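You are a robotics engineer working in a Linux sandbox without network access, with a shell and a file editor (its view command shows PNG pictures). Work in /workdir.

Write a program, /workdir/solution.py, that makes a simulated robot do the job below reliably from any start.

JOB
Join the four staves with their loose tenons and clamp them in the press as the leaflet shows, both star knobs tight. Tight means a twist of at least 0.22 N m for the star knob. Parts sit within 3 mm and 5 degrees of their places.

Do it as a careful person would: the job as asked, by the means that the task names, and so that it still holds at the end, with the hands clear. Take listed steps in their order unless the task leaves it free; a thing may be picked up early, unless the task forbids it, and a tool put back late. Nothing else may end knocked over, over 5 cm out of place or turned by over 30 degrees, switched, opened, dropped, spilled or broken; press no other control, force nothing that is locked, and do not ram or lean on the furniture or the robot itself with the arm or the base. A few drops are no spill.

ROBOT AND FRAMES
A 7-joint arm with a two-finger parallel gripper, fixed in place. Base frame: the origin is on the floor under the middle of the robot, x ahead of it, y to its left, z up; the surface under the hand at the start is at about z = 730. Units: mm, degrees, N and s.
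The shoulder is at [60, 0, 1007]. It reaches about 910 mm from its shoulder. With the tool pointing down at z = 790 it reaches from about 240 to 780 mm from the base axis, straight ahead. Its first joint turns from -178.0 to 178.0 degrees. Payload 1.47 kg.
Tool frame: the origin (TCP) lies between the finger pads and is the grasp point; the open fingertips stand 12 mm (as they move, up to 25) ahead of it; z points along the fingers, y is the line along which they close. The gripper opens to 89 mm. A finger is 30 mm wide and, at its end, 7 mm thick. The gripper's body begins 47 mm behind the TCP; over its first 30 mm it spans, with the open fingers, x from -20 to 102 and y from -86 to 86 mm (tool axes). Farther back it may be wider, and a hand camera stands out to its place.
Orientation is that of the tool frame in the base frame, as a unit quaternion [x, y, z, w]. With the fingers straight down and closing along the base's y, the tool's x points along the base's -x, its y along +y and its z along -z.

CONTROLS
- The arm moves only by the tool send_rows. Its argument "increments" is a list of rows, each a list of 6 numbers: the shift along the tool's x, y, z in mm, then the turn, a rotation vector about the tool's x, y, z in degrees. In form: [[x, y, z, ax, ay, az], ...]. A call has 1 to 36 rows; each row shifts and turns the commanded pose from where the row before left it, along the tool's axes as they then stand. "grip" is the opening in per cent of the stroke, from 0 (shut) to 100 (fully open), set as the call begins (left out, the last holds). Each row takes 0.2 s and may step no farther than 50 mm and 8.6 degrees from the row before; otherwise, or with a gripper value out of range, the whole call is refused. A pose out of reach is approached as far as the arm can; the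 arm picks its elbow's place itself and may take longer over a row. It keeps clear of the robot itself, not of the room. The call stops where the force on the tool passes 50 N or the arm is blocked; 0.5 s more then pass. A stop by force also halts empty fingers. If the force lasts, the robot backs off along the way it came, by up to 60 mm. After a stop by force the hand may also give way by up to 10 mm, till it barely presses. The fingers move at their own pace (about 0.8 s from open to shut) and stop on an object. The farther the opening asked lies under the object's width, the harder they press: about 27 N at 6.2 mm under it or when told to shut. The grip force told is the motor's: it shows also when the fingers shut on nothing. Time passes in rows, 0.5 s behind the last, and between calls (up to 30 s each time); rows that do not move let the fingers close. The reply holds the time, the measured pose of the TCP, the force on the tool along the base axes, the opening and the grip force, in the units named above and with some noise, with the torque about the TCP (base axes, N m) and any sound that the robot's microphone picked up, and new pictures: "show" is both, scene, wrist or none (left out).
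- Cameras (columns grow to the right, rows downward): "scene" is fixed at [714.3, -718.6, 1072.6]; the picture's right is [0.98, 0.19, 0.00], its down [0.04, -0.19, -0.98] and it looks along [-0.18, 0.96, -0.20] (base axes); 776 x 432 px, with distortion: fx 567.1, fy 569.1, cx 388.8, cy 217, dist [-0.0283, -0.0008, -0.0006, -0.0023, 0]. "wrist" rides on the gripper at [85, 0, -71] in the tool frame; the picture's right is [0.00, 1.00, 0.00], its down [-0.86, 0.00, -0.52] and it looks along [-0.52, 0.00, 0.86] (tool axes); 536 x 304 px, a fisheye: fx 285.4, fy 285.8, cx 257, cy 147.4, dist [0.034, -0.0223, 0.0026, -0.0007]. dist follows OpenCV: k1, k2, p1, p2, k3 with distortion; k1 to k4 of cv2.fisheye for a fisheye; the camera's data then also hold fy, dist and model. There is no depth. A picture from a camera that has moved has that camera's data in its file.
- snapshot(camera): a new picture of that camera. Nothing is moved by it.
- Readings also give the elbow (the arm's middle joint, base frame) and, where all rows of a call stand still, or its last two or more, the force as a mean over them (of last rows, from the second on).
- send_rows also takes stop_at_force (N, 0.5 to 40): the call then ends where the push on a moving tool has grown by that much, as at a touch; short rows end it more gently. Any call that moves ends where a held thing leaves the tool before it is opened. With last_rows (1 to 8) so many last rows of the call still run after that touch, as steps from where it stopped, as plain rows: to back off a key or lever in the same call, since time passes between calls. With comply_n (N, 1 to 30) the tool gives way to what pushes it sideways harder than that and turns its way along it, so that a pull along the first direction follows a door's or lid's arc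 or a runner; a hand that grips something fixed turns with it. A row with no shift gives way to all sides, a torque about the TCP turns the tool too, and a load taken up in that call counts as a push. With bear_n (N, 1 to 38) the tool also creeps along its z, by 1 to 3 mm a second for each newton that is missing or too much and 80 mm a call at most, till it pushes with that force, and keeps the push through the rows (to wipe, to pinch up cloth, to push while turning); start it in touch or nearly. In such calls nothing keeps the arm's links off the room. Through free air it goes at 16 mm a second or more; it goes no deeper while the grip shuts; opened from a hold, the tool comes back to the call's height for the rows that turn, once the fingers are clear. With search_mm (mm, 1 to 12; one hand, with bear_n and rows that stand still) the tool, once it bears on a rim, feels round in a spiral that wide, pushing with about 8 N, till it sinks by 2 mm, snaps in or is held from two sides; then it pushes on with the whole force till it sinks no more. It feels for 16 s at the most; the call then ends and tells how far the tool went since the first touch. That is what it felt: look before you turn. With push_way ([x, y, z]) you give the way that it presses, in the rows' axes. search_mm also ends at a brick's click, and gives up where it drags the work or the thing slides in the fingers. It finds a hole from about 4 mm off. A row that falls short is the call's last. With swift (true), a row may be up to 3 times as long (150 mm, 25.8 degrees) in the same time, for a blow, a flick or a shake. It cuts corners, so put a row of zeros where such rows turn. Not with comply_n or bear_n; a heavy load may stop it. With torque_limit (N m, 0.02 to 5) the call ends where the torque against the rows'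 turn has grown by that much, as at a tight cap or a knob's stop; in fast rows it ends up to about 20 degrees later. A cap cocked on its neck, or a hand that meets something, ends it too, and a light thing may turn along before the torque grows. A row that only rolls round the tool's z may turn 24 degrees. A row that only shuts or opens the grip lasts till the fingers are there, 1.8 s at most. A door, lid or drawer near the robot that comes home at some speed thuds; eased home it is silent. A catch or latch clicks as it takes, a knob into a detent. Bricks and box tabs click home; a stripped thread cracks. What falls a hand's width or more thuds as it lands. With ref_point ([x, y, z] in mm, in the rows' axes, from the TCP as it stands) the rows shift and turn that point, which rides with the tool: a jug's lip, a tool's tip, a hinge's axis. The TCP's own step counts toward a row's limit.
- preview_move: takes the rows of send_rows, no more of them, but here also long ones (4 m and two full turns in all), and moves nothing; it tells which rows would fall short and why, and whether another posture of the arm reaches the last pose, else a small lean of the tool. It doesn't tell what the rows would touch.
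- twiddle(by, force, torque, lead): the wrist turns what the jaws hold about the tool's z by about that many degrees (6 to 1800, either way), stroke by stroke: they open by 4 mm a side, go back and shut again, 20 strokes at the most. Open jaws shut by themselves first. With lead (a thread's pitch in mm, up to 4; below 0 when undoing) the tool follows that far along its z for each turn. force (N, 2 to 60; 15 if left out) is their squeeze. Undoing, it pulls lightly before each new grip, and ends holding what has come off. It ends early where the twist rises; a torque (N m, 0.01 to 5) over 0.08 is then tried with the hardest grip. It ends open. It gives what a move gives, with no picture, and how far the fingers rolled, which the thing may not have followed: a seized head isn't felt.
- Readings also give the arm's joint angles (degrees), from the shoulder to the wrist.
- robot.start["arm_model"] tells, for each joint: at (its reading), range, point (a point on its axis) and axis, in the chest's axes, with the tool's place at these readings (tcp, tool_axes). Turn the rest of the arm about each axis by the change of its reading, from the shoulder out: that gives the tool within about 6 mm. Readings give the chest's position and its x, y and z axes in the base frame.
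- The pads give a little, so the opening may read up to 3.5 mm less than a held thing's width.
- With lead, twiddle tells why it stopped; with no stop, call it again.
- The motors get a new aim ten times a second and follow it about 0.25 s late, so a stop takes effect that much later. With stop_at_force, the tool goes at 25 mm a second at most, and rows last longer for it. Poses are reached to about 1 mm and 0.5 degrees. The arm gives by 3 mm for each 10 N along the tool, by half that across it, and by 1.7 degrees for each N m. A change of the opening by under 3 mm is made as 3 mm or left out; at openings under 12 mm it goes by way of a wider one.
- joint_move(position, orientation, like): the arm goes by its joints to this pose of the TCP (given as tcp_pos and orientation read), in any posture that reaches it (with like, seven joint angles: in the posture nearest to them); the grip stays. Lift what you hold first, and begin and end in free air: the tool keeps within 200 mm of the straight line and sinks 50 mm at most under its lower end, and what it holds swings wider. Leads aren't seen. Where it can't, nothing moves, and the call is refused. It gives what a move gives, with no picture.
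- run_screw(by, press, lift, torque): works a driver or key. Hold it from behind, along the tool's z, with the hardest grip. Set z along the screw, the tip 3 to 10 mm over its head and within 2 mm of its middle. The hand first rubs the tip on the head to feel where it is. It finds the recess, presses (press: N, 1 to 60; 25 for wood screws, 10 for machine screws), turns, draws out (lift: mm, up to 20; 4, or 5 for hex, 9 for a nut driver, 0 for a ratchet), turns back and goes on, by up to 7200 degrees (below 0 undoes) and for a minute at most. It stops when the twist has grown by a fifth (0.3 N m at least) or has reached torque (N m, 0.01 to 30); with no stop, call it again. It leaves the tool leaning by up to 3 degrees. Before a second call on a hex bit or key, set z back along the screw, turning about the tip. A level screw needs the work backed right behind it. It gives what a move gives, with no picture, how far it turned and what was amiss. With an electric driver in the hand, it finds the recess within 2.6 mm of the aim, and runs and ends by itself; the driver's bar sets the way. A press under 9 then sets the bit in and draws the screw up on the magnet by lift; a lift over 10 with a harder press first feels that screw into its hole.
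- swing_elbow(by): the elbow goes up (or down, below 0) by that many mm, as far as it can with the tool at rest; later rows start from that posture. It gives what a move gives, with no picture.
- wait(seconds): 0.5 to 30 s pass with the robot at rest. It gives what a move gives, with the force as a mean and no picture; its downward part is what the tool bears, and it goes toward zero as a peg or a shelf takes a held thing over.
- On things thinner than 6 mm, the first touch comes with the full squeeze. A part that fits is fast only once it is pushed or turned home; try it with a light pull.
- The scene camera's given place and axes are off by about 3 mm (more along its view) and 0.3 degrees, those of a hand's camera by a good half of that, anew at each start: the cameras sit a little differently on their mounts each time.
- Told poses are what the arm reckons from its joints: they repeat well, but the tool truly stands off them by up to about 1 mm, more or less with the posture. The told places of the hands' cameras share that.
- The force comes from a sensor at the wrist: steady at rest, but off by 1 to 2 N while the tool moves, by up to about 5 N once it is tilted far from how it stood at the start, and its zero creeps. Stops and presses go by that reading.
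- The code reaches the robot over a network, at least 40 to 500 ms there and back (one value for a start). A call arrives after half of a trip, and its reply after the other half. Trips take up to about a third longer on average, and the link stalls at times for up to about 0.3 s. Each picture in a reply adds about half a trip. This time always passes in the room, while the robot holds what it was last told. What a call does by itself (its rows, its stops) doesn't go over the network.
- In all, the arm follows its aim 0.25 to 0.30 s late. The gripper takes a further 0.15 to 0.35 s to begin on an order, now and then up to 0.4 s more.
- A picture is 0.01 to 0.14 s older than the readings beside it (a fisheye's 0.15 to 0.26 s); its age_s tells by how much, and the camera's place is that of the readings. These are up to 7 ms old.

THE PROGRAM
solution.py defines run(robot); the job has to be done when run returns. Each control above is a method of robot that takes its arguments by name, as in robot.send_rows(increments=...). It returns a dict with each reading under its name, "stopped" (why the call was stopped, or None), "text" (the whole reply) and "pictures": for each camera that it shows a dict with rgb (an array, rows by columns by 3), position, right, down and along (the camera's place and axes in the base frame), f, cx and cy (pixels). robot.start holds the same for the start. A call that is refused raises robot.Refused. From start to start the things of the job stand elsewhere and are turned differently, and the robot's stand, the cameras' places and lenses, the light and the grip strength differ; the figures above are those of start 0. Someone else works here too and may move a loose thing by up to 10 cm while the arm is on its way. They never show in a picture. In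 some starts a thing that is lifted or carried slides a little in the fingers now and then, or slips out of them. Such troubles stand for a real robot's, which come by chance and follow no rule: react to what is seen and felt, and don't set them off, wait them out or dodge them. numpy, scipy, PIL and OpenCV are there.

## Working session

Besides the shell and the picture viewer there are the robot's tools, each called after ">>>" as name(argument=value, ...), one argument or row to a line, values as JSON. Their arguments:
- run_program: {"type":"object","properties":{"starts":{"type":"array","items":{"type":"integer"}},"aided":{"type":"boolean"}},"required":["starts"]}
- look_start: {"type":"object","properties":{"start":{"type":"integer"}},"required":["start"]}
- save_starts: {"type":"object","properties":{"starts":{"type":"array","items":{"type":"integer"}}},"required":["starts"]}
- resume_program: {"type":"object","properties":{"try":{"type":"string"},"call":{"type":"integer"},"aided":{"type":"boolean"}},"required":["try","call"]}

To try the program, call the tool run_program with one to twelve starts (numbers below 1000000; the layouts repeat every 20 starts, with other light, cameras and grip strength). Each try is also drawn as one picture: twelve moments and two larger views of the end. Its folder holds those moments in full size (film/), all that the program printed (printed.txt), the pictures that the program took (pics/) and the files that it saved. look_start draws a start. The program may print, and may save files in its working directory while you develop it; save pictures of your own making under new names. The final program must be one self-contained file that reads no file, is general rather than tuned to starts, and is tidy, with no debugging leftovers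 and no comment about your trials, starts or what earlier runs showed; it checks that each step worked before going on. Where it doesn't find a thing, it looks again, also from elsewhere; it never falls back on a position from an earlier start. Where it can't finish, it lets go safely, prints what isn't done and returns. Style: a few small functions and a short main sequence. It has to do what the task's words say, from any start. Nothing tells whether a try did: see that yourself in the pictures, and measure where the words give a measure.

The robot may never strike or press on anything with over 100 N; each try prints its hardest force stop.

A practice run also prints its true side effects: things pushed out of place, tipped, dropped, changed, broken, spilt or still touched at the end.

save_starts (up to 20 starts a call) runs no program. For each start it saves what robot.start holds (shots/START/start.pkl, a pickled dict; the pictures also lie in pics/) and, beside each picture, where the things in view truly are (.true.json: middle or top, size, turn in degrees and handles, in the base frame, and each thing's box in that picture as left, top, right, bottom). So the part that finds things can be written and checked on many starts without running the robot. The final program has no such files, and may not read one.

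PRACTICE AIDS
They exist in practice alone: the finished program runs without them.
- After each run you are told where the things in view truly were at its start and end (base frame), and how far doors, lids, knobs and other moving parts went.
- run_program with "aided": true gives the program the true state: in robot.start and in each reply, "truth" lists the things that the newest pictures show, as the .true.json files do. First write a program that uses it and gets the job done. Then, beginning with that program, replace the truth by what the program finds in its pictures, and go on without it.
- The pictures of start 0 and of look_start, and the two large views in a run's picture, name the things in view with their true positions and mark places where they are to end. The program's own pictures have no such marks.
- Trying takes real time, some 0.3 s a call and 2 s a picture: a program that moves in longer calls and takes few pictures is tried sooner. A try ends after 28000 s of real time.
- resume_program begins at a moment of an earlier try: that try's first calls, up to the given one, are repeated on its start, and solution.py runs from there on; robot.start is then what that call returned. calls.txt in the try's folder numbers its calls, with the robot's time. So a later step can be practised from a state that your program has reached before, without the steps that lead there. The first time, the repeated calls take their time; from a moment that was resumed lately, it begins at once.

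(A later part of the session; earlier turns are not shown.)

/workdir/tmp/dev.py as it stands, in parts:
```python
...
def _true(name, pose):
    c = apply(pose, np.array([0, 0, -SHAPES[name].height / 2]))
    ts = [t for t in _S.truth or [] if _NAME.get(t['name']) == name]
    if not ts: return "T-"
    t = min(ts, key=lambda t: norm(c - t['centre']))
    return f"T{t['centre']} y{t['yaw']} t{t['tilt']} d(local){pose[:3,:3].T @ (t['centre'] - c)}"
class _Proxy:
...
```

>>> run_program(
  starts=[400,401,403,409,411,413,414,415,416,417,418,419],
  aided=true,
)

```text
start 400: the program ran to its end; ended at 907 s after 605 calls; force stops 0; side effects: none; picture: runs/022_start400/film.png
truly, at the start (base frame, mm): walnut stave middle [271.0, 561.0, 761.0], turned 146.0 degrees; loose tenon middle [687.0, 114.0, 760.0], turned -45.0 degrees; loose tenon middle [722.0, 78.0, 760.0], turned -45.0 degrees; maple stave middle [97.0, 400.0, 757.0], turned -45.0 degrees; loose tenon middle [757.0, 43.0, 760.0], turned -45.0 degrees; loose tenon middle [721.0, 148.0, 760.0], turned -45.0 degrees; cherry stave middle [300.0, 619.0, 758.0], turned 138.0 degrees; loose tenon middle [756.0, 112.0, 760.0], turned -45.0 degrees; loose tenon middle [791.0, 77.0, 760.0], turned -45.0 degrees; beech stave middle [226.0, 441.0, 759.0], turned -54.0 degrees; clamp bar middle [396.0, 170.0, 751.0], turned -45.0 degrees; nylon spacer middle [390.0, 103.0, 745.0], turned 164.0 degrees; nylon spacer middle [659.0, -1.0, 745.0], turned -55.0 degrees; star knob middle [593.0, 77.0, 752.0], turned -168.0 degrees; star knob middle [899.0, 182.0, 741.0], turned 128.0 degrees
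truly, at the end (base frame, mm): walnut stave middle [505.0, 279.0, 791.0], turned 135.0 degrees; loose tenon middle [456.0, 328.0, 812.0], turned -45.0 degrees; loose tenon middle [722.0, 78.0, 760.0], turned -45.0 degrees; maple stave middle [97.0, 400.0, 757.0], turned -45.0 degrees; loose tenon middle [757.0, 43.0, 760.0], turned -45.0 degrees; loose tenon middle [626.0, 184.0, 785.0], turned -161.0 degrees; cherry stave middle [300.0, 619.0, 758.0], turned 138.0 degrees; loose tenon middle [756.0, 112.0, 760.0], turned -45.0 degrees; loose tenon middle [791.0, 77.0, 760.0], turned -45.0 degrees; beech stave middle [226.0, 441.0, 759.0], turned -54.0 degrees; clamp bar middle [396.0, 170.0, 751.0], turned -45.0 degrees; nylon spacer middle [390.0, 103.0, 745.0], turned 164.0 degrees; nylon spacer middle [659.0, -1.0, 745.0], turned -55.0 degrees; star knob middle [593.0, 77.0, 752.0], turned -168.0 degrees; star knob middle [899.0, 182.0, 741.0], turned 128.0 degrees
[145] the tenon slipped out of the fingers
[199] the fingers did not close on the tenon properly
[240] the hand cannot get at the tenon
[322] the fingers did not close on the tenon properly
[399] the hand cannot get at the tenon
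[478] the tenon is not where it was seen
[564] the fingers did not close on the tenon properly
[605] the hand cannot get at the tenon
[605] not done: assemble tenon
[605] not done: assemble maple
[605] not done: assemble tenon
[605] not done: assemble tenon
[605] not done: assemble cherry
[605] not done: assemble tenon
[605] not done: assemble tenon
[605] not done: assemble beech
[605] not done: draw_near
[605] not done: assemble bar
[605] not done: assemble spacer
[605] not done: assemble spacer
[605] not done: assemble knob
[605] not done: assemble knob
[605] not done: run_down knob
[605] not done: tighten knob
[605] not done: tighten knob
[605] not done: tighten knob
[605] not done: tighten knob

start 401: the program ran to its end; ended at 1494 s after 848 calls; force stops 0; side effects: none; picture: runs/022_start401/film.png
truly, at the start (base frame, mm): walnut stave middle [467.0, 426.0, 761.0], turned -93.0 degrees; loose tenon middle [466.0, -205.0, 760.0], turned -90.0 degrees; loose tenon middle [466.0, -255.0, 760.0], turned -90.0 degrees; maple stave middle [223.0, 341.0, 747.0], turned 90.0 degrees; loose tenon middle [466.0, -305.0, 760.0], turned -90.0 degrees; loose tenon middle [514.0, -205.0, 760.0], turned -90.0 degrees; cherry stave middle [545.0, 409.0, 758.0], turned 97.0 degrees; loose tenon middle [514.0, -255.0, 760.0], turned -90.0 degrees; loose tenon middle [514.0, -305.0, 760.0], turned -90.0 degrees; beech stave middle [354.0, 442.0, 759.0], turned 135.0 degrees; clamp bar middle [291.0, 121.0, 751.0], turned 90.0 degrees; nylon spacer middle [304.0, -147.0, 745.0], turned 39.0 degrees; nylon spacer middle [662.0, -66.0, 735.0], turned 155.0 degrees; star knob middle [563.0, -371.0, 752.0], turned -100.0 degrees; star knob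 middle [318.0, -243.0, 752.0], turned 26.0 degrees; panel press middle [455.0, 40.0, 854.0], turned -90.0 degrees
truly, at the end (base frame, mm): walnut stave middle [455.0, 40.0, 791.0], turned 90.0 degrees; maple stave middle [454.0, 39.0, 829.0], turned 90.0 degrees; cherry stave middle [453.0, 39.0, 864.0], turned 90.0 degrees; beech stave middle [453.0, 40.0, 901.0], turned -91.0 degrees; clamp bar middle [454.0, 39.0, 931.0], turned 90.0 degrees; nylon spacer middle [454.0, -98.0, 947.0], turned -23.0 degrees; nylon spacer middle [455.0, 178.0, 947.0], turned 106.0 degrees; star knob middle [455.0, -98.0, 964.0], turned 123.0 degrees; star knob middle [455.0, 178.0, 963.0], turned -51.0 degrees; panel press middle [455.0, 40.0, 854.0], turned -90.0 degrees; tenon block middle [490.0, -255.0, 749.0], turned -90.0 degrees; striped board parts board middle [405.0, 40.0, 735.0], turned -90.0 degrees
truly, parts that move: light switch rocker turns from -7 (shut) to 7 (open) degrees: 7 at the start, 7 to 7 on the way, 7 at the end
[349] the tenon slipped out of the fingers
[401] the beech slipped out of the fingers
[488] the bar slipped out of the fingers
[540] the spacer slipped out of the fingers
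[621] the knob slipped out of the fingers

start 403: the program ran to its end; ended at 426 s after 233 calls; force stops 0; side effects: press cherry is still touched; picture: runs/022_start403/film.png
truly, at the start (base frame, mm): walnut stave middle [456.0, 529.0, 761.0], turned 90.0 degrees; loose tenon middle [516.0, -55.0, 760.0], turned -90.0 degrees; loose tenon middle [516.0, -105.0, 760.0], turned -90.0 degrees; maple stave middle [480.0, 387.0, 757.0], turned 1.0 degrees; loose tenon middle [516.0, -155.0, 760.0], turned -90.0 degrees; loose tenon middle [564.0, -55.0, 760.0], turned -90.0 degrees; cherry stave middle [560.0, 531.0, 758.0], turned 101.0 degrees; loose tenon middle [564.0, -105.0, 760.0], turned -90.0 degrees; loose tenon middle [564.0, -155.0, 760.0], turned -90.0 degrees; beech stave middle [304.0, 488.0, 759.0], turned 88.0 degrees; clamp bar middle [350.0, 190.0, 751.0], turned -90.0 degrees; nylon spacer middle [277.0, -3.0, 735.0], turned -45.0 degrees; nylon spacer middle [788.0, -37.0, 735.0], turned -16.0 degrees; star knob middle [445.0, -20.0, 752.0], turned 3.0 degrees; star knob middle [277.0, 89.0, 744.0], turned -140.0 degrees
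truly, at the end (base frame, mm): walnut stave middle [505.0, 190.0, 791.0], turned 90.0 degrees; loose tenon middle [504.0, 259.0, 812.0], turned -90.0 degrees; loose tenon middle [516.0, -105.0, 760.0], turned -90.0 degrees; maple stave middle [512.0, 367.0, 757.0], turned 1.0 degrees; loose tenon middle [516.0, -155.0, 760.0], turned -90.0 degrees; loose tenon middle [504.0, 119.0, 812.0], turned -89.0 degrees; cherry stave middle [506.0, 473.0, 1043.0], turned 101.0 degrees; loose tenon middle [564.0, -105.0, 760.0], turned -90.0 degrees; loose tenon middle [564.0, -155.0, 760.0], turned -90.0 degrees; beech stave middle [304.0, 488.0, 759.0], turned 88.0 degrees; clamp bar middle [420.0, -190.0, 751.0], turned 120.0 degrees; nylon spacer middle [277.0, -3.0, 735.0], turned -45.0 degrees; nylon spacer middle [788.0, -37.0, 735.0], turned -16.0 degrees; star knob middle [445.0, -20.0, 752.0], turned 3.0 degrees; star knob middle [277.0, 89.0, 744.0], turned -140.0 degrees; striped board leaflet middle [739.0, 451.0, 863.0], turned -91.0 degrees
[168] the fingers were held up over the maple
[220] a place is out of reach
[221] a place is out of reach
[224] a place is out of reach
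[226] a place is out of reach
[228] a place is out of reach
[230] a place is out of reach
[231] a place is out of reach
[233] not done: assemble maple
[233] not done: assemble tenon
[233] not done: assemble tenon
[233] not done: assemble cherry
[233] not done: assemble tenon
[233] not done: assemble tenon
[233] not done: assemble beech
[233] not done: draw_near
[233] not done: assemble bar
[233] not done: assemble spacer
[233] not done: assemble spacer
[233] not done: assemble knob
[233] not done: assemble knob
[233] not done: run_down knob
[233] not done: tighten knob
[233] not done: tighten knob
[233] not done: tighten knob
[233] not done: tighten knob

start 409: the program ran to its end; ended at 1630 s after 918 calls; force stops 0; side effects: none; picture: runs/022_start409/film.png
truly, at the start (base frame, mm): walnut stave middle [438.0, 576.0, 761.0], turned -43.0 degrees; loose tenon middle [687.0, 185.0, 760.0], turned -45.0 degrees; loose tenon middle [722.0, 149.0, 760.0], turned -45.0 degrees; maple stave middle [173.0, 449.0, 757.0], turned -45.0 degrees; loose tenon middle [757.0, 114.0, 760.0], turned -45.0 degrees; loose tenon middle [721.0, 218.0, 760.0], turned -45.0 degrees; cherry stave middle [325.0, 561.0, 758.0], turned 164.0 degrees; loose tenon middle [756.0, 183.0, 760.0], turned -45.0 degrees; loose tenon middle [791.0, 148.0, 760.0], turned -45.0 degrees; beech stave middle [205.0, 361.0, 759.0], turned 138.0 degrees; clamp bar middle [396.0, 240.0, 751.0], turned -45.0 degrees; nylon spacer middle [653.0, 73.0, 745.0], turned -42.0 degrees; nylon spacer middle [659.0, -31.0, 745.0], turned -104.0 degrees; star knob middle [311.0, 249.0, 752.0], turned 126.0 degrees; star knob middle [750.0, 33.0, 752.0], turned 39.0 degrees;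 striped board parts board middle [470.0, 315.0, 735.0], turned -45.0 degrees
truly, at the end (base frame, mm): walnut stave middle [505.0, 350.0, 791.0], turned -45.0 degrees; maple stave middle [506.0, 350.0, 829.0], turned -45.0 degrees; loose tenon middle [449.0, 406.0, 882.0], turned -45.0 degrees; cherry stave middle [506.0, 349.0, 864.0], turned 135.0 degrees; loose tenon middle [878.0, -51.0, 733.0], turned -51.0 degrees; beech stave middle [206.0, 449.0, 759.0], turned -135.0 degrees; clamp bar middle [391.0, 246.0, 751.0], turned -45.0 degrees; nylon spacer middle [653.0, 73.0, 745.0], turned -42.0 degrees; nylon spacer middle [659.0, -31.0, 745.0], turned -104.0 degrees; star knob middle [311.0, 249.0, 752.0], turned 126.0 degrees; star knob middle [750.0, 33.0, 752.0], turned 39.0 degrees; striped board leaflet middle [464.0, 732.0, 863.0], turned -46.0 degrees; panel press middle [506.0, 350.0, 854.0], turned -45.0 degrees; striped board parts board middle [470.0, 315.0, 735.0], turned -45.0 degrees
[287] the cherry slipped out of the fingers
[370] the tenon slipped out of the fingers
[460] the fingers did not close on the tenon properly
[514] the fingers did not close on the tenon properly
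[691] the fingers did not close on the tenon properly
[769] the fingers did not close on the tenon properly
[816] the hand cannot get at the tenon
[865] the fingers did not close on the tenon properly
[916] the fingers did not close on the tenon properly
[918] not done: assemble tenon
[918] not done: assemble beech
[918] not done: draw_near
[918] not done: assemble bar
[918] not done: assemble spacer
[918] not done: assemble spacer
[918] not done: assemble knob
[918] not done: assemble knob
[918] not done: run_down knob
[918] not done: tighten knob
[918] not done: tighten knob
[918] not done: tighten knob
[918] not done: tighten knob

start 411: the program ran to its end; ended at 3043 s after 1571 calls; force stops 1, the hardest at 50 N; side effects: press tenon01 on the floor; picture: runs/022_start411/film.png
truly, at the start (base frame, mm): walnut stave middle [467.0, 227.0, 761.0], turned -93.0 degrees; loose tenon middle [516.0, -305.0, 760.0], turned -90.0 degrees; loose tenon middle [516.0, -355.0, 760.0], turned -90.0 degrees; maple stave middle [315.0, 275.0, 757.0], turned -90.0 degrees; loose tenon middle [516.0, -405.0, 760.0], turned -90.0 degrees; loose tenon middle [564.0, -305.0, 760.0], turned -90.0 degrees; cherry stave middle [565.0, 245.0, 758.0], turned -90.0 degrees; loose tenon middle [564.0, -355.0, 760.0], turned -90.0 degrees; loose tenon middle [564.0, -405.0, 760.0], turned -90.0 degrees; beech stave middle [405.0, 333.0, 759.0], turned -81.0 degrees; clamp bar middle [312.0, -288.0, 751.0], turned 102.0 degrees; nylon spacer middle [443.0, -249.0, 745.0], turned 71.0 degrees; nylon spacer middle [463.0, -293.0, 745.0], turned -91.0 degrees; star knob middle [421.0, -458.0, 752.0], turned -60.0 degrees; star knob middle [731.0, -464.0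, 741.0], turned 92.0 degrees; panel press middle [505.0, -60.0, 854.0], turned -90.0 degrees
truly, at the end (base frame, mm): walnut stave middle [504.0, -72.0, 798.0], turned 90.0 degrees; loose tenon middle [505.0, 0.0, 814.0], turned -91.0 degrees; maple stave middle [346.0, 48.0, 757.0], turned -90.0 degrees; loose tenon middle [516.0, -405.0, 760.0], turned -90.0 degrees; loose tenon middle [504.0, -140.0, 822.0], turned -90.0 degrees; cherry stave middle [547.0, 321.0, 758.0], turned -90.0 degrees; loose tenon middle [564.0, -405.0, 760.0], turned -90.0 degrees; beech stave middle [405.0, 333.0, 759.0], turned -81.0 degrees; clamp bar middle [312.0, -288.0, 751.0], turned 102.0 degrees; nylon spacer middle [443.0, -249.0, 745.0], turned 71.0 degrees; nylon spacer middle [463.0, -293.0, 745.0], turned -91.0 degrees; star knob middle [421.0, -458.0, 752.0], turned -60.0 degrees; star knob middle [731.0, -464.0, 741.0], turned 92.0 degrees; panel press middle [504.0, -60.0, 854.0], turned -90.0 degrees; striped board parts board middle [455.0, -60.0, 735.0], turned -90.0 degrees
[253] the tenon does not sit in its place
[467] the fingers did not close on the tenon properly
[561] the tenon found no way in
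[587] the tenon slipped out of the fingers
[675] the tenon is nowhere to be seen
[772] the fingers did not close on the tenon properly
[838] the tenon does not sit in its place
[868] the maple slipped out of the fingers
[991] the maple found no way in
[1086] the maple found no way in
[1181] the maple found no way in
[1276] the maple found no way in
[1371] the maple found no way in
[1467] the maple found no way in
[1563] the maple found no way in
[1571] not done: assemble maple
[1571] not done: assemble tenon
[1571] not done: assemble tenon
[1571] not done: assemble cherry
[1571] not done: assemble tenon
[1571] not done: assemble tenon
[1571] not done: assemble beech
[1571] not done: draw_near
[1571] not done: assemble bar
[1571] not done: assemble spacer
[1571] not done: assemble spacer
[1571] not done: assemble knob
[1571] not done: assemble knob
[1571] not done: run_down knob
[1571] not done: tighten knob
[1571] not done: tighten knob
[1571] not done: tighten knob
[1571] not done: tighten knob

start 413: the program ran to its end; ended at 802 s after 468 calls; force stops 0; side effects: press cherry is still touched; picture: runs/022_start413/film.png
truly, at the start (base frame, mm): walnut stave middle [173.0, 590.0, 761.0], turned -45.0 degrees; loose tenon middle [581.0, 220.0, 760.0], turned -45.0 degrees; loose tenon middle [616.0, 185.0, 760.0], turned -45.0 degrees; maple stave middle [19.0, 477.0, 757.0], turned 141.0 degrees; loose tenon middle [651.0, 149.0, 760.0], turned -45.0 degrees; loose tenon middle [614.0, 254.0, 760.0], turned -45.0 degrees; cherry stave middle [226.0, 643.0, 758.0], turned -45.0 degrees; loose tenon middle [650.0, 218.0, 760.0], turned -45.0 degrees; loose tenon middle [685.0, 183.0, 760.0], turned -45.0 degrees; beech stave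 middle [120.0, 537.0, 759.0], turned -45.0 degrees; clamp bar middle [290.0, 276.0, 751.0], turned -45.0 degrees; nylon spacer middle [435.0, 148.0, 745.0], turned 180.0 degrees; nylon spacer middle [687.0, 86.0, 745.0], turned 24.0 degrees; star knob middle [244.0, 213.0, 744.0], turned -45.0 degrees; star knob middle [552.0, 24.0, 752.0], turned -131.0 degrees; striped board parts board middle [364.0, 350.0, 735.0], turned -45.0 degrees
truly, at the end (base frame, mm): walnut stave middle [399.0, 386.0, 791.0], turned -45.0 degrees; loose tenon middle [366.0, 418.0, 846.0], turned 136.0 degrees; maple stave middle [399.0, 386.0, 829.0], turned 135.0 degrees; loose tenon middle [430.0, 355.0, 846.0], turned -44.0 degrees; cherry stave middle [245.0, 434.0, 1274.0], turned -27.0 degrees; loose tenon middle [817.0, 55.0, 733.0], turned -118.0 degrees; loose tenon middle [685.0, 183.0, 760.0], turned -45.0 degrees; beech stave middle [120.0, 537.0, 759.0], turned -45.0 degrees; clamp bar middle [290.0, 276.0, 751.0], turned -45.0 degrees; nylon spacer middle [435.0, 148.0, 745.0], turned 180.0 degrees; nylon spacer middle [687.0, 86.0, 745.0], turned 24.0 degrees; star knob middle [244.0, 213.0, 744.0], turned -45.0 degrees; star knob middle [552.0, 24.0, 752.0], turned -131.0 degrees
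[239] the tenon slipped out of the fingers
[260] the fingers did not close on the tenon properly
[275] the fingers did not close on the tenon properly
[355] the hand cannot get at the tenon
[406] the cherry slipped out of the fingers
[432] a place is out of reach
[436] a place is out of reach
[440] a place is out of reach
[446] a place is out of reach
[450] a place is out of reach
[456] a place is out of reach
[462] a place is out of reach
[468] not done: assemble cherry
[468] not done: assemble tenon
[468] not done: assemble tenon
[468] not done: assemble beech
[468] not done: draw_near
[468] not done: assemble bar
[468] not done: assemble spacer
[468] not done: assemble spacer
[468] not done: assemble knob
[468] not done: assemble knob
[468] not done: run_down knob
[468] not done: tighten knob
[468] not done: tighten knob
[468] not done: tighten knob
[468] not done: tighten knob

start 414: the program ran to its end; ended at 2770 s after 1879 calls; force stops 0; side effects: none; picture: runs/022_start414/film.png
truly, at the start (base frame, mm): walnut stave middle [490.0, 295.0, 761.0], turned -90.0 degrees; loose tenon middle [516.0, -255.0, 760.0], turned -90.0 degrees; loose tenon middle [516.0, -305.0, 760.0], turned -90.0 degrees; maple stave middle [340.0, 295.0, 757.0], turned -90.0 degrees; loose tenon middle [516.0, -355.0, 760.0], turned -90.0 degrees; loose tenon middle [564.0, -255.0, 760.0], turned -90.0 degrees; cherry stave middle [547.0, 310.0, 758.0], turned 78.0 degrees; loose tenon middle [564.0, -305.0, 760.0], turned -90.0 degrees; loose tenon middle [564.0, -355.0, 760.0], turned -90.0 degrees; beech stave middle [413.0, 348.0, 759.0], turned -89.0 degrees; clamp bar middle [365.0, -35.0, 751.0], turned -91.0 degrees; nylon spacer middle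 [273.0, 30.0, 735.0], turned -132.0 degrees; nylon spacer middle [548.0, -422.0, 745.0], turned -2.0 degrees; star knob middle [436.0, -338.0, 752.0], turned -28.0 degrees; star knob middle [388.0, -232.0, 752.0], turned 97.0 degrees
truly, at the end (base frame, mm): walnut stave middle [504.0, -9.0, 791.0], turned 90.0 degrees; maple stave middle [505.0, -10.0, 829.0], turned -90.0 degrees; loose tenon middle [627.0, -391.0, 739.0], turned -28.0 degrees; cherry stave middle [504.0, -10.0, 864.0], turned -90.0 degrees; loose tenon middle [503.0, 70.0, 882.0], turned -90.0 degrees; beech stave middle [413.0, 348.0, 759.0], turned -89.0 degrees; clamp bar middle [346.0, -390.0, 751.0], turned 120.0 degrees; nylon spacer middle [273.0, 30.0, 735.0], turned -132.0 degrees; nylon spacer middle [548.0, -422.0, 745.0], turned -2.0 degrees; star knob middle [436.0, -338.0, 752.0], turned -28.0 degrees; star knob middle [388.0, -232.0, 752.0], turned 97.0 degrees; panel press middle [505.0, -10.0, 854.0], turned -90.0 degrees; striped board leaflet middle [734.0, 281.0, 863.0], turned -90.0 degrees; striped board parts board middle [455.0, -10.0, 735.0], turned -90.0 degrees
[71] the walnut slipped out of the fingers
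[221] the tenon slipped out of the fingers
[242] the fingers did not close on the tenon properly
[257] the fingers did not close on the tenon properly
[269] the tenon is not where it was seen
[364] the tenon is not where it was seen
[423] the fingers did not close on the tenon properly
[444] the fingers did not close on the tenon properly
[555] the hand cannot get at the tenon
[646] the tenon is not where it was seen
[744] the tenon is not where it was seen
[797] the fingers did not close on the tenon properly
[893] the tenon is not where it was seen
[991] the tenon is not where it was seen
[1008] the tenon is not where it was seen
[1091] the cherry slipped out of the fingers
[1241] the hand cannot get at the tenon
[1338] the tenon is not where it was seen
[1439] the fingers did not close on the tenon properly
[1531] the hand cannot get at the tenon
[1631] the fingers did not close on the tenon properly
[1726] the hand cannot get at the tenon
[1775] the tenon is not where it was seen
[1876] the fingers did not close on the tenon properly
[1879] not done: assemble tenon
[1879] not done: assemble beech
[1879] not done: draw_near
[1879] not done: assemble bar
[1879] not done: assemble spacer
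[1879] not done: assemble spacer
[1879] not done: assemble knob
[1879] not done: assemble knob
[1879] not done: run_down knob
[1879] not done: tighten knob
[1879] not done: tighten knob
[1879] not done: tighten knob
[1879] not done: tighten knob

start 415: the program ran to its end; ended at 780 s after 516 calls; force stops 0; side effects: none; picture: runs/022_start415/film.png
truly, at the start (base frame, mm): walnut stave middle [244.0, 590.0, 761.0], turned -45.0 degrees; loose tenon middle [651.0, 220.0, 760.0], turned -45.0 degrees; loose tenon middle [687.0, 185.0, 760.0], turned -45.0 degrees; maple stave middle [76.0, 519.0, 757.0], turned -71.0 degrees; loose tenon middle [722.0, 149.0, 760.0], turned -45.0 degrees; loose tenon middle [685.0, 254.0, 760.0], turned -45.0 degrees; cherry stave middle [259.0, 709.0, 758.0], turned 141.0 degrees; loose tenon middle [721.0, 218.0, 760.0], turned -45.0 degrees; loose tenon middle [756.0, 183.0, 760.0], turned -45.0 degrees; beech stave middle [208.0, 570.0, 759.0], turned -49.0 degrees; clamp bar middle [375.0, 267.0, 751.0], turned -52.0 degrees; nylon spacer middle [783.0, 111.0, 745.0], turned -92.0 degrees; nylon spacer middle [573.0, -41.0, 735.0], turned 152.0 degrees; star knob middle [845.0, 194.0, 744.0], turned 130.0 degrees; star knob middle [546.0, 59.0, 752.0], turned 23.0 degrees; panel press middle [470.0, 385.0, 854.0], turned -45.0 degrees
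truly, at the end (base frame, mm): walnut stave middle [469.0, 385.0, 791.0], turned -45.0 degrees; loose tenon middle [622.0, 251.0, 743.0], turned -141.0 degrees; loose tenon middle [687.0, 185.0, 760.0], turned -45.0 degrees; maple stave middle [76.0, 519.0, 757.0], turned -71.0 degrees; loose tenon middle [722.0, 149.0, 760.0], turned -45.0 degrees; loose tenon middle [685.0, 254.0, 760.0], turned -45.0 degrees; cherry stave middle [259.0, 709.0, 758.0], turned 141.0 degrees; loose tenon middle [721.0, 218.0, 760.0], turned -45.0 degrees; loose tenon middle [756.0, 183.0, 760.0], turned -45.0 degrees; beech stave middle [208.0, 570.0, 759.0], turned -49.0 degrees; clamp bar middle [375.0, 267.0, 751.0], turned -52.0 degrees; nylon spacer middle [783.0, 111.0, 745.0], turned -92.0 degrees; nylon spacer middle [573.0, -41.0, 735.0], turned 152.0 degrees; star knob middle [845.0, 194.0, 744.0], turned 130.0 degrees; star knob middle [546.0, 59.0, 752.0], turned 23.0 degrees; panel press middle [469.0, 385.0, 854.0], turned -45.0 degrees
[99] the tenon slipped out of the fingers
[117] the tenon is not where it was seen
[194] the tenon is not where it was seen
[247] the fingers did not close on the tenon properly
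[325] the tenon is not where it was seen
[408] the fingers did not close on the tenon properly
[429] the fingers did not close on the tenon properly
[514] the fingers did not close on the tenon properly
[516] not done: assemble tenon
[516] not done: assemble tenon
[516] not done: assemble maple
[516] not done: assemble tenon
[516] not done: assemble tenon
[516] not done: assemble cherry
[516] not done: assemble tenon
[516] not done: assemble tenon
[516] not done: assemble beech
[516] not done: draw_near
[516] not done: assemble bar
[516] not done: assemble spacer
[516] not done: assemble spacer
[516] not done: assemble knob
[516] not done: assemble knob
[516] not done: run_down knob
[516] not done: tighten knob
[516] not done: tighten knob
[516] not done: tighten knob
[516] not done: tighten knob

start 416: the program ran to its end; ended at 2357 s after 1500 calls; force stops 0; side effects: none; picture: runs/022_start416/film.png
truly, at the start (base frame, mm): walnut stave middle [209.0, 555.0, 761.0], turned -45.0 degrees; loose tenon middle [616.0, 185.0, 760.0], turned -45.0 degrees; loose tenon middle [651.0, 149.0, 760.0], turned -45.0 degrees; maple stave middle [103.0, 449.0, 757.0], turned -45.0 degrees; loose tenon middle [687.0, 114.0, 760.0], turned -45.0 degrees; loose tenon middle [650.0, 218.0, 760.0], turned -45.0 degrees; cherry stave middle [83.0, 556.0, 758.0], turned -29.0 degrees; loose tenon middle [685.0, 183.0, 760.0], turned -45.0 degrees; loose tenon middle [721.0, 148.0, 760.0], turned -45.0 degrees; beech stave middle [101.0, 383.0, 759.0], turned 126.0 degrees; clamp bar middle [325.0, 240.0, 751.0], turned -45.0 degrees; nylon spacer middle [645.0, -16.0, 745.0], turned -16.0 degrees; nylon spacer middle [345.0, 139.0, 745.0],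 turned -116.0 degrees; star knob middle [588.0, -94.0, 752.0], turned -170.0 degrees; star knob middle [698.0, 20.0, 752.0], turned -64.0 degrees
truly, at the end (base frame, mm): walnut stave middle [437.0, 346.0, 798.0], turned 135.0 degrees; loose tenon middle [575.0, 245.0, 743.0], turned -69.0 degrees; loose tenon middle [528.0, -8.0, 743.0], turned -97.0 degrees; maple stave middle [434.0, 348.0, 835.0], turned -45.0 degrees; loose tenon middle [507.0, 366.0, 743.0], turned 38.0 degrees; cherry stave middle [83.0, 556.0, 758.0], turned -29.0 degrees; loose tenon middle [720.0, 148.0, 760.0], turned -45.0 degrees; beech stave middle [101.0, 382.0, 759.0], turned 126.0 degrees; clamp bar middle [325.0, 240.0, 751.0], turned -45.0 degrees; nylon spacer middle [645.0, -16.0, 745.0], turned -16.0 degrees; nylon spacer middle [345.0, 138.0, 745.0], turned -116.0 degrees; star knob middle [587.0, -94.0, 752.0], turned -170.0 degrees; star knob middle [698.0, 20.0, 752.0], turned -64.0 degrees; panel press middle [434.0, 349.0, 854.0], turned -45.0 degrees; striped board parts board middle [399.0, 314.0, 735.0], turned -45.0 degrees
[65] the walnut slipped out of the fingers
[135] the tenon slipped out of the fingers
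[221] the hand cannot get at the tenon
[303] the fingers did not close on the tenon properly
[354] the tenon is not where it was seen
[481] the tenon found no way in
[483] the tenon slipped out of the fingers
[530] the tenon does not sit in its place
[617] the hand cannot get at the tenon
[692] the hand cannot get at the tenon
[767] the hand cannot get at the tenon
[816] the fingers did not close on the tenon properly
[874] the fingers were held up over the maple
[963] the maple found no way in
[1085] the tenon is nowhere to be seen
[1101] the tenon is not where it was seen
[1178] the hand cannot get at the tenon
[1263] the fingers did not close on the tenon properly
[1347] the fingers did not close on the tenon properly
[1365] the tenon is not where it was seen
[1445] the tenon is not where it was seen
[1498] the fingers did not close on the tenon properly
[1500] not done: assemble tenon
[1500] not done: assemble tenon
[1500] not done: assemble cherry
[1500] not done: assemble tenon
[1500] not done: assemble tenon
[1500] not done: assemble beech
[1500] not done: draw_near
[1500] not done: assemble bar
[1500] not done: assemble spacer
[1500] not done: assemble spacer
[1500] not done: assemble knob
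[1500] not done: assemble knob
[1500] not done: run_down knob
[1500] not done: tighten knob
[1500] not done: tighten knob
[1500] not done: tighten knob
[1500] not done: tighten knob

start 417: the program ran to its end; ended at 1548 s after 938 calls; force stops 0; side effects: none; picture: runs/022_start417/film.png
truly, at the start (base frame, mm): walnut stave middle [209.0, 555.0, 761.0], turned -45.0 degrees; loose tenon middle [616.0, 185.0, 760.0], turned -45.0 degrees; loose tenon middle [651.0, 149.0, 760.0], turned -45.0 degrees; maple stave middle [103.0, 449.0, 757.0], turned -45.0 degrees; loose tenon middle [687.0, 114.0, 760.0], turned -45.0 degrees; loose tenon middle [650.0, 218.0, 760.0], turned -45.0 degrees; cherry stave middle [262.0, 608.0, 758.0], turned -45.0 degrees; loose tenon middle [685.0, 183.0, 760.0], turned -45.0 degrees; loose tenon middle [721.0, 148.0, 760.0], turned -45.0 degrees; beech stave middle [174.0, 461.0, 759.0], turned 132.0 degrees; clamp bar middle [340.0, 224.0, 751.0], turned -29.0 degrees; nylon spacer middle [601.0, 250.0, 745.0], turned 65.0 degrees; nylon spacer middle [644.0, -16.0, 745.0], turned -42.0 degrees; star knob middle [486.0, 93.0, 752.0], turned 35.0 degrees; star knob middle [703.0, 41.0, 752.0], turned 140.0 degrees; panel press middle [435.0, 350.0, 854.0], turned -45.0 degrees
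truly, at the end (base frame, mm): walnut stave middle [434.0, 350.0, 791.0], turned 135.0 degrees; loose tenon middle [420.0, 507.0, 743.0], turned -98.0 degrees; maple stave middle [435.0, 350.0, 829.0], turned -45.0 degrees; loose tenon middle [687.0, 114.0, 760.0], turned -45.0 degrees; cherry stave middle [262.0, 608.0, 758.0], turned -45.0 degrees; loose tenon middle [403.0, 381.0, 846.0], turned -45.0 degrees; loose tenon middle [721.0, 148.0, 760.0], turned -45.0 degrees; beech stave middle [174.0, 461.0, 759.0], turned 132.0 degrees; clamp bar middle [340.0, 224.0, 751.0], turned -29.0 degrees; nylon spacer middle [601.0, 250.0, 745.0], turned 65.0 degrees; nylon spacer middle [644.0, -16.0, 745.0], turned -42.0 degrees; star knob middle [486.0, 93.0, 752.0], turned 35.0 degrees; star knob middle [703.0, 41.0, 752.0], turned 140.0 degrees; panel press middle [435.0, 350.0, 854.0], turned -45.0 degrees; striped board leaflet middle [416.0, 699.0, 863.0], turned -45.0 degrees; striped board parts board middle [400.0, 315.0, 735.0], turned -45.0 degrees
[65] the walnut slipped out of the fingers
[125] the tenon slipped out of the fingers
[301] the hand cannot get at the tenon
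[340] the hand cannot get at the tenon
[346] the hand cannot get at the tenon
[424] the hand cannot get at the tenon
[463] the hand cannot get at the tenon
[469] the hand cannot get at the tenon
[551] the tenon is not where it was seen
[662] the hand cannot get at the tenon
[734] the hand cannot get at the tenon
[740] the hand cannot get at the tenon
[746] the hand cannot get at the tenon
[824] the hand cannot get at the tenon
[860] the hand cannot get at the tenon
[932] the hand cannot get at the tenon
[938] the hand cannot get at the tenon
[938] not done: assemble tenon
[938] not done: assemble cherry
[938] not done: assemble tenon
[938] not done: assemble tenon
[938] not done: assemble beech
[938] not done: draw_near
[938] not done: assemble bar
[938] not done: assemble spacer
[938] not done: assemble spacer
[938] not done: assemble knob
[938] not done: assemble knob
[938] not done: run_down knob
[938] not done: tighten knob
[938] not done: tighten knob
[938] not done: tighten knob
[938] not done: tighten knob

start 418: the program ran to its end; ended at 822 s after 418 calls; force stops 0; side effects: none; picture: runs/022_start418/film.png
truly, at the start (base frame, mm): walnut stave middle [244.0, 520.0, 761.0], turned -45.0 degrees; loose tenon middle [651.0, 149.0, 760.0], turned -45.0 degrees; loose tenon middle [687.0, 114.0, 760.0], turned -45.0 degrees; maple stave middle [138.0, 414.0, 757.0], turned -45.0 degrees; loose tenon middle [722.0, 78.0, 760.0], turned -45.0 degrees; loose tenon middle [685.0, 183.0, 760.0], turned -45.0 degrees; cherry stave middle [307.0, 607.0, 758.0], turned 132.0 degrees; loose tenon middle [721.0, 148.0, 760.0], turned -45.0 degrees; loose tenon middle [756.0, 112.0, 760.0], turned -45.0 degrees; beech stave middle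 [191.0, 467.0, 759.0], turned -45.0 degrees; clamp bar middle [361.0, 205.0, 751.0], turned -45.0 degrees; nylon spacer middle [507.0, -42.0, 741.0], turned -44.0 degrees; nylon spacer middle [814.0, 87.0, 745.0], turned -14.0 degrees; star knob middle [327.0, 158.0, 752.0], turned -104.0 degrees; star knob middle [655.0, 1.0, 752.0], turned -98.0 degrees; striped board parts board middle [435.0, 279.0, 735.0], turned -45.0 degrees
truly, at the end (base frame, mm): walnut stave middle [470.0, 315.0, 791.0], turned -45.0 degrees; loose tenon middle [555.0, 40.0, 743.0], turned 77.0 degrees; maple stave middle [469.0, 315.0, 829.0], turned -45.0 degrees; loose tenon middle [722.0, 78.0, 760.0], turned -45.0 degrees; cherry stave middle [307.0, 607.0, 758.0], turned 132.0 degrees; loose tenon middle [721.0, 148.0, 760.0], turned -45.0 degrees; loose tenon middle [756.0, 112.0, 760.0], turned -45.0 degrees; beech stave middle [191.0, 467.0, 759.0], turned -45.0 degrees; clamp bar middle [361.0, 205.0, 751.0], turned -45.0 degrees; nylon spacer middle [507.0, -42.0, 741.0], turned -44.0 degrees; nylon spacer middle [814.0, 87.0, 745.0], turned -14.0 degrees; star knob middle [327.0, 158.0, 752.0], turned -104.0 degrees; star knob middle [655.0, 1.0, 752.0], turned -98.0 degrees; tenon block middle [704.0, 131.0, 749.0], turned -45.0 degrees; panel press middle [470.0, 315.0, 854.0], turned -45.0 degrees; striped board parts board middle [435.0, 279.0, 735.0], turned -45.0 degrees
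[65] the walnut slipped out of the fingers
[117] the tenon slipped out of the fingers
[191] the fingers did not close on the tenon properly
[303] the fingers did not close on the tenon properly
[319] the fingers did not close on the tenon properly
[335] the fingers did not close on the tenon properly
[351] the fingers did not close on the tenon properly
[367] the fingers did not close on the tenon properly
[383] the fingers did not close on the tenon properly
[399] the fingers did not close on the tenon properly
[415] the fingers did not close on the tenon properly
[418] not done: assemble tenon
[418] not done: assemble tenon
[418] not done: assemble cherry
[418] not done: assemble tenon
[418] not done: assemble tenon
[418] not done: assemble beech
[418] not done: draw_near
[418] not done: assemble bar
[418] not done: assemble spacer
[418] not done: assemble spacer
[418] not done: assemble knob
[418] not done: assemble knob
[418] not done: run_down knob
[418] not done: tighten knob
[418] not done: tighten knob
[418] not done: tighten knob
[418] not done: tighten knob

start 419: the program ran to its end; ended at 518 s after 276 calls; force stops 0; side effects: none; picture: runs/022_start419/film.png
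truly, at the start (base frame, mm): walnut stave middle [315.0, 520.0, 761.0], turned -45.0 degrees; loose tenon middle [722.0, 149.0, 760.0], turned -45.0 degrees; loose tenon middle [757.0, 114.0, 760.0], turned -45.0 degrees; maple stave middle [144.0, 450.0, 757.0], turned 113.0 degrees; loose tenon middle [793.0, 78.0, 760.0], turned -45.0 degrees; loose tenon middle [756.0, 183.0, 760.0], turned -45.0 degrees; cherry stave middle [318.0, 591.0, 758.0], turned 125.0 degrees; loose tenon middle [791.0, 148.0, 760.0], turned -45.0 degrees; loose tenon middle [827.0, 112.0, 760.0], turned -45.0 degrees; beech stave middle [262.0, 467.0, 759.0], turned -45.0 degrees; clamp bar middle [431.0, 205.0, 751.0], turned -45.0 degrees; nylon spacer middle [894.0, 210.0, 735.0], turned 10.0 degrees; nylon spacer middle [651.0, -123.0, 735.0], turned -175.0 degrees; star knob middle [657.0, 56.0, 752.0], turned 81.0 degrees; star knob middle [774.0, -58.0, 752.0], turned 163.0 degrees; striped board parts board middle [506.0, 279.0, 735.0], turned -45.0 degrees
truly, at the end (base frame, mm): walnut stave middle [541.0, 314.0, 791.0], turned -45.0 degrees; loose tenon middle [681.0, 176.0, 743.0], turned 61.0 degrees; loose tenon middle [757.0, 114.0, 760.0], turned -45.0 degrees; maple stave middle [144.0, 450.0, 757.0], turned 113.0 degrees; loose tenon middle [793.0, 78.0, 760.0], turned -45.0 degrees; loose tenon middle [756.0, 183.0, 760.0], turned -45.0 degrees; cherry stave middle [318.0, 591.0, 758.0], turned 125.0 degrees; loose tenon middle [791.0, 148.0, 760.0], turned -45.0 degrees; loose tenon middle [827.0, 112.0, 760.0], turned -45.0 degrees; beech stave middle [262.0, 467.0, 759.0], turned -45.0 degrees; clamp bar middle [431.0, 205.0, 751.0], turned -45.0 degrees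; nylon spacer middle [894.0, 210.0, 735.0], turned 10.0 degrees; nylon spacer middle [651.0, -123.0, 735.0], turned -175.0 degrees; star knob middle [657.0, 56.0, 752.0], turned 81.0 degrees; star knob middle [774.0, -58.0, 752.0], turned 163.0 degrees; striped board leaflet middle [534.0, 657.0, 863.0], turned -44.0 degrees
[139] the tenon slipped out of the fingers
[160] the fingers did not close on the tenon properly
[172] the tenon is not where it was seen
[186] the fingers did not close on the tenon properly
[198] the tenon is not where it was seen
[209] the tenon is not where it was seen
[223] the fingers did not close on the tenon properly
[274] the fingers did not close on the tenon properly
[276] not done: assemble tenon
[276] not done: assemble tenon
[276] not done: assemble maple
[276] not done: assemble tenon
[276] not done: assemble tenon
[276] not done: assemble cherry
[276] not done: assemble tenon
[276] not done: assemble tenon
[276] not done: assemble beech
[276] not done: draw_near
[276] not done: assemble bar
[276] not done: assemble spacer
[276] not done: assemble spacer
[276] not done: assemble knob
[276] not done: assemble knob
[276] not done: run_down knob
[276] not done: tighten knob
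[276] not done: tighten knob
[276] not done: tighten knob
[276] not done: tighten knob
```

```bash
cd /workdir/tmp; sed -i 's/^def print(\*a): log("PRINT", \*a); builtins.print.*/def print(*a): log("PRINT", *a)/' dev.py; for s in 418 419 415; do echo == $s; grep -E "DROP|find: tenon|refit: tenon|PRINT the|easiest" ../runs/022_start$s/log.txt | sed -n '/DROP.*tenon/,$p' | head -22 | sed -e 's/ (.*s)$//' -e 's/d(local)/d/' | cut -c1-150; done
```

```text
== 418
DROP lift tenon 234
PRINT the tenon slipped out of the fingers
refit: tenon met 0.54 [651.7 147.  776.1] y-47.2 t0.0 moved [ 1.8 -1.2 -0.  -2.2] T[687.0, 114.0, 760.0] y-45.0 t0 d[48.2  3.4 -1.1]
find: tenon met 0.30 [466.3 112.4 793.1] y41.9 t0.0 T[687.0, 114.0, 760.0] y-45.0 t0 d[ 165.3 -146.3  -18.1]
find: tenon met 0.38 [715.7 142.6 788.1] y-41.3 t0.0 T[721.0, 148.0, 760.0] y-45.0 t0 d[  0.4   7.6 -13.1]
find: tenon met 0.58 [538.2 347.8 744.1] y-59.8 t90.0 T[552.0, 355.0, 743.0] y108.0 t90 d[ 0.7 -1.1 -0.5]
easiest_grasp: None
easiest_grasp: None
easiest_grasp: cost 0.0 face [ 0.  1. -0.] lean 0 at [-0.   0.  19.9] open 42
refit: tenon met 0.47 [538.1 349.1 744.1] y-68.2 t90.0 moved [-1.2  0.  -0.5  0. ] T[552.0, 355.0, 743.0] y108.0 t90 d[-0.3 -1.1 -0.1]
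refit: tenon met 0.81 [527.1  46.6 744.1] y-104.8 t90.0 moved [-0.3 -0.  -0.1 -0. ] T[542.0, 43.0, 743.0] y75.0 t90 d[-0.3 -1.1 -0.3]
easiest_grasp: None
easiest_grasp: cost 22.5 face [ 0.  1. -0.] lean 45 at [16.   0.  23.2] open 42
refit: tenon met 0.69 [526.2  47.  744.1] y-104.9 t90.0 moved [-0.2 -0.   1.  -0. ] T[542.0, 43.0, 743.0] y75.0 t90 d[-0.2 -1.1 -1.3]
PRINT the fingers did not close on the tenon properly
easiest_grasp: cost 0.0 face [0. 0. 1.] lean 0 at [-0.   0.  12.5] open 28
refit: tenon met 0.57 [420.9 363.1 828.1] y-45.5 t0.0 moved [ 1.5 -0.1 -0.  -0.4] T[420.0, 365.0, 812.0] y135.0 t0 d[-2.   0.7 -1.1]
easiest_grasp: cost 2.0 face [0. 0. 1.] lean 8 at [-1.   0.  14.3] open 28
refit: tenon met 0.56 [517.6 266.4 828.1] y-44.9 t0.0 moved [-1.8 -0.2 -0.  -0. ] T[519.0, 265.0, 812.0] y-44.0 t0 d[ 2.   0.  -1.1]
easiest_grasp: cost 0.0 face [0. 0. 1.] lean 0 at [-0.   0.   2.9] open 40
refit: tenon met 0.80 [528.4  46.3 744.1] y-104.1 t90.0 moved [ 0.1 -0.  -2.3 -0. ] T[543.0, 43.0, 743.0] y76.0 t90 d[-0.3 -1.1  0. ]
easiest_grasp: None
== 419
DROP lift tenon 166
PRINT the tenon slipped out of the fingers
refit: tenon met 0.56 [721.9 151.2 775.1] y-45.1 t0.0 moved [-0.3  1.8  0.  -0.2] T[756.0, 183.0, 760.0] y-45.0 t0 d[ 1.6 46.6 -0.1]
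easiest_grasp: cost 0.0 face [0. 0. 1.] lean 0 at [-0.   0.  12.5] open 28
refit: tenon met 0.36 [719.6 151.8 775.1] y-48.3 t0.0 moved [-2.  -1.2  0.  -3.1] T[756.0, 183.0, 760.0] y-45.0 t0 d[ 1.  47.9 -0.1]
PRINT the fingers did not close on the tenon properly
refit: tenon met 0.55 [721.8 151.1 775.1] y-46.2 t0.0 moved [2.  1.2 0.  2.1] T[756.0, 183.0, 760.0] y-45.0 t0 d[ 0.7 46.8 -0.1]
easiest_grasp: cost 0.0 face [0. 0. 1.] lean 0 at [-0.   0.  12.5] open 28
refit: tenon met 0.21 [723.3 147.9 775.1] y-46.8 t0.0 moved [ 3.4 -1.2 -0.  -0.6] T[757.0, 114.0, 760.0] y-45.0 t0 d[47.8  1.4 -0.1]
PRINT the tenon is not where it was seen
refit: tenon met 0.56 [721.4 150.8 775.1] y-45.8 t0.0 moved [-0.  -0.5 -0.   0.4] T[756.0, 183.0, 760.0] y-45.0 t0 d[ 1.1 47.3 -0.1]
easiest_grasp: cost 0.0 face [0. 0. 1.] lean 0 at [-0.   0.  12.5] open 28
refit: tenon met 0.33 [723.  148.  775.1] y-45.6 t0.0 moved [ 3.2 -0.8 -0.   0.2] T[757.0, 114.0, 760.0] y-45.0 t0 d[48.1  0.5 -0.1]
PRINT the fingers did not close on the tenon properly
refit: tenon met 0.56 [721.8 150.5 775.1] y-45.1 t0.0 moved [-2.7  0.9  0.   0.5] T[756.0, 183.0, 760.0] y-45.0 t0 d[ 1.2 47.2 -0.1]
easiest_grasp: cost 0.0 face [0. 0. 1.] lean 0 at [-0.   0.  12.5] open 28
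refit: tenon met 0.22 [722.7 148.3 775.1] y-47.5 t0.0 moved [ 2.2 -0.8 -0.  -2.4] T[756.0, 183.0, 760.0] y-45.0 t0 d[-3.1 47.9 -0.1]
PRINT the tenon is not where it was seen
refit: tenon met 0.58 [721.9 150.9 775.1] y-45.6 t0.0 moved [-0.2  0.4  0.  -0.5] T[756.0, 183.0, 760.0] y-45.0 t0 d[ 0.9 46.8 -0.1]
easiest_grasp: cost 0.0 face [0. 0. 1.] lean 0 at [-0.   0.  12.5] open 28
refit: tenon met 0.21 [724.3 146.7 775.1] y-47.2 t0.0 moved [ 4.6 -1.2 -0.  -1.6] T[757.0, 114.0, 760.0] y-45.0 t0 d[46.3  1.8 -0.1]
PRINT the tenon is not where it was seen
== 415
DROP lift tenon 80
PRINT the tenon slipped out of the fingers
refit: tenon met 0.65 [651.1 217.7 774.7] y-47.1 t0.0 moved [ 1.8 -2.5 -0.  -2.2] T[622.0, 251.0, 743.0] y-141.0 t90 d[-44.3   1.4 -16.7]
easiest_grasp: cost 2.0 face [0. 0. 1.] lean 8 at [-1.   0.  14.3] open 28
refit: tenon met 0.25 [654.4 216.5 774.7] y-45.7 t0.0 moved [ 3.1  1.6 -0.   1.4] T[687.0, 185.0, 760.0] y-45.0 t0 d[45.3  1.3  0.3]
PRINT the tenon is not where it was seen
refit: tenon met 0.55 [651.8 219.8 774.7] y-46.0 t0.0 moved [-1.1  2.   0.   1.1] T[622.0, 251.0, 743.0] y-141.0 t90 d[-43.1   0.2 -16.7]
find: tenon met 0.37 [604.1 241.7 742.7] y-48.2 t90.0 T[622.0, 251.0, 743.0] y-141.0 t90 d[ 5.   0.3 -4.6]
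find: tenon met 0.49 [714.6 214.3 786.7] y-41.5 t0.0 T[721.0, 218.0, 760.0] y-45.0 t0 d[  2.4   7.  -11.7]
find: tenon met 0.47 [714.8 213.8 786.7] y129.5 t0.0 T[721.0, 218.0, 760.0] y-45.0 t0 d[ -0.7  -7.4 -11.7]
find: tenon met 0.41 [716.8 148.1 786.7] y-39.8 t0.0 T[722.0, 149.0, 760.0] y-45.0 t0 d[  3.5   4.1 -11.7]
find: tenon met 0.46 [613.5 252.3 769.7] y125.1 t0.0 T[622.0, 251.0, 743.0] y-141.0 t90 d[ -6.   -6.2 -11.7]
find: tenon met 0.44 [624.  248.2 769.7] y49.0 t0.0 T[622.0, 251.0, 743.0] y-141.0 t90 d[  0.8   3.3 -11.7]
easiest_grasp: cost 4.0 face [0. 0. 1.] lean 0 at [-0.   0.  12.5] open 17
refit: tenon met 0.18 [626.2 248.2 769.7] y48.8 t0.0 moved [ 1.4 -1.7  0.  -0.2] T[622.0, 251.0, 743.0] y-141.0 t90 d[ -0.6   5.  -11.7]
PRINT the tenon is not where it was seen
refit: tenon met 0.44 [625.4 246.9 769.7] y47.1 t0.0 moved [-0.  -1.9 -0.  -1.8] T[622.0, 251.0, 743.0] y-141.0 t90 d[  0.7   5.3 -11.7]
find: tenon met 0.32 [627.9 249.1 769.7] y102.3 t0.0 T[622.0, 251.0, 743.0] y-141.0 t90 d[  3.1   5.4 -11.7]
find: tenon met 0.45 [714.5 215.9 786.7] y-40.1 t0.0 T[721.0, 218.0, 760.0] y-45.0 t0 d[  3.6   5.8 -11.7]
find: tenon met 0.55 [285.3 485.4 807.7] y36.2 t0.0 T[622.0, 251.0, 743.0] y-141.0 t90 d[ 133.  -388.1  -49.7]
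find: tenon met 0.62 [270.9 375.6 764.7] y-49.4 t90.0 T[622.0, 251.0, 743.0] y-141.0 t90 d[ 323.1  -21.7 -170.5]
easiest_grasp: None
```

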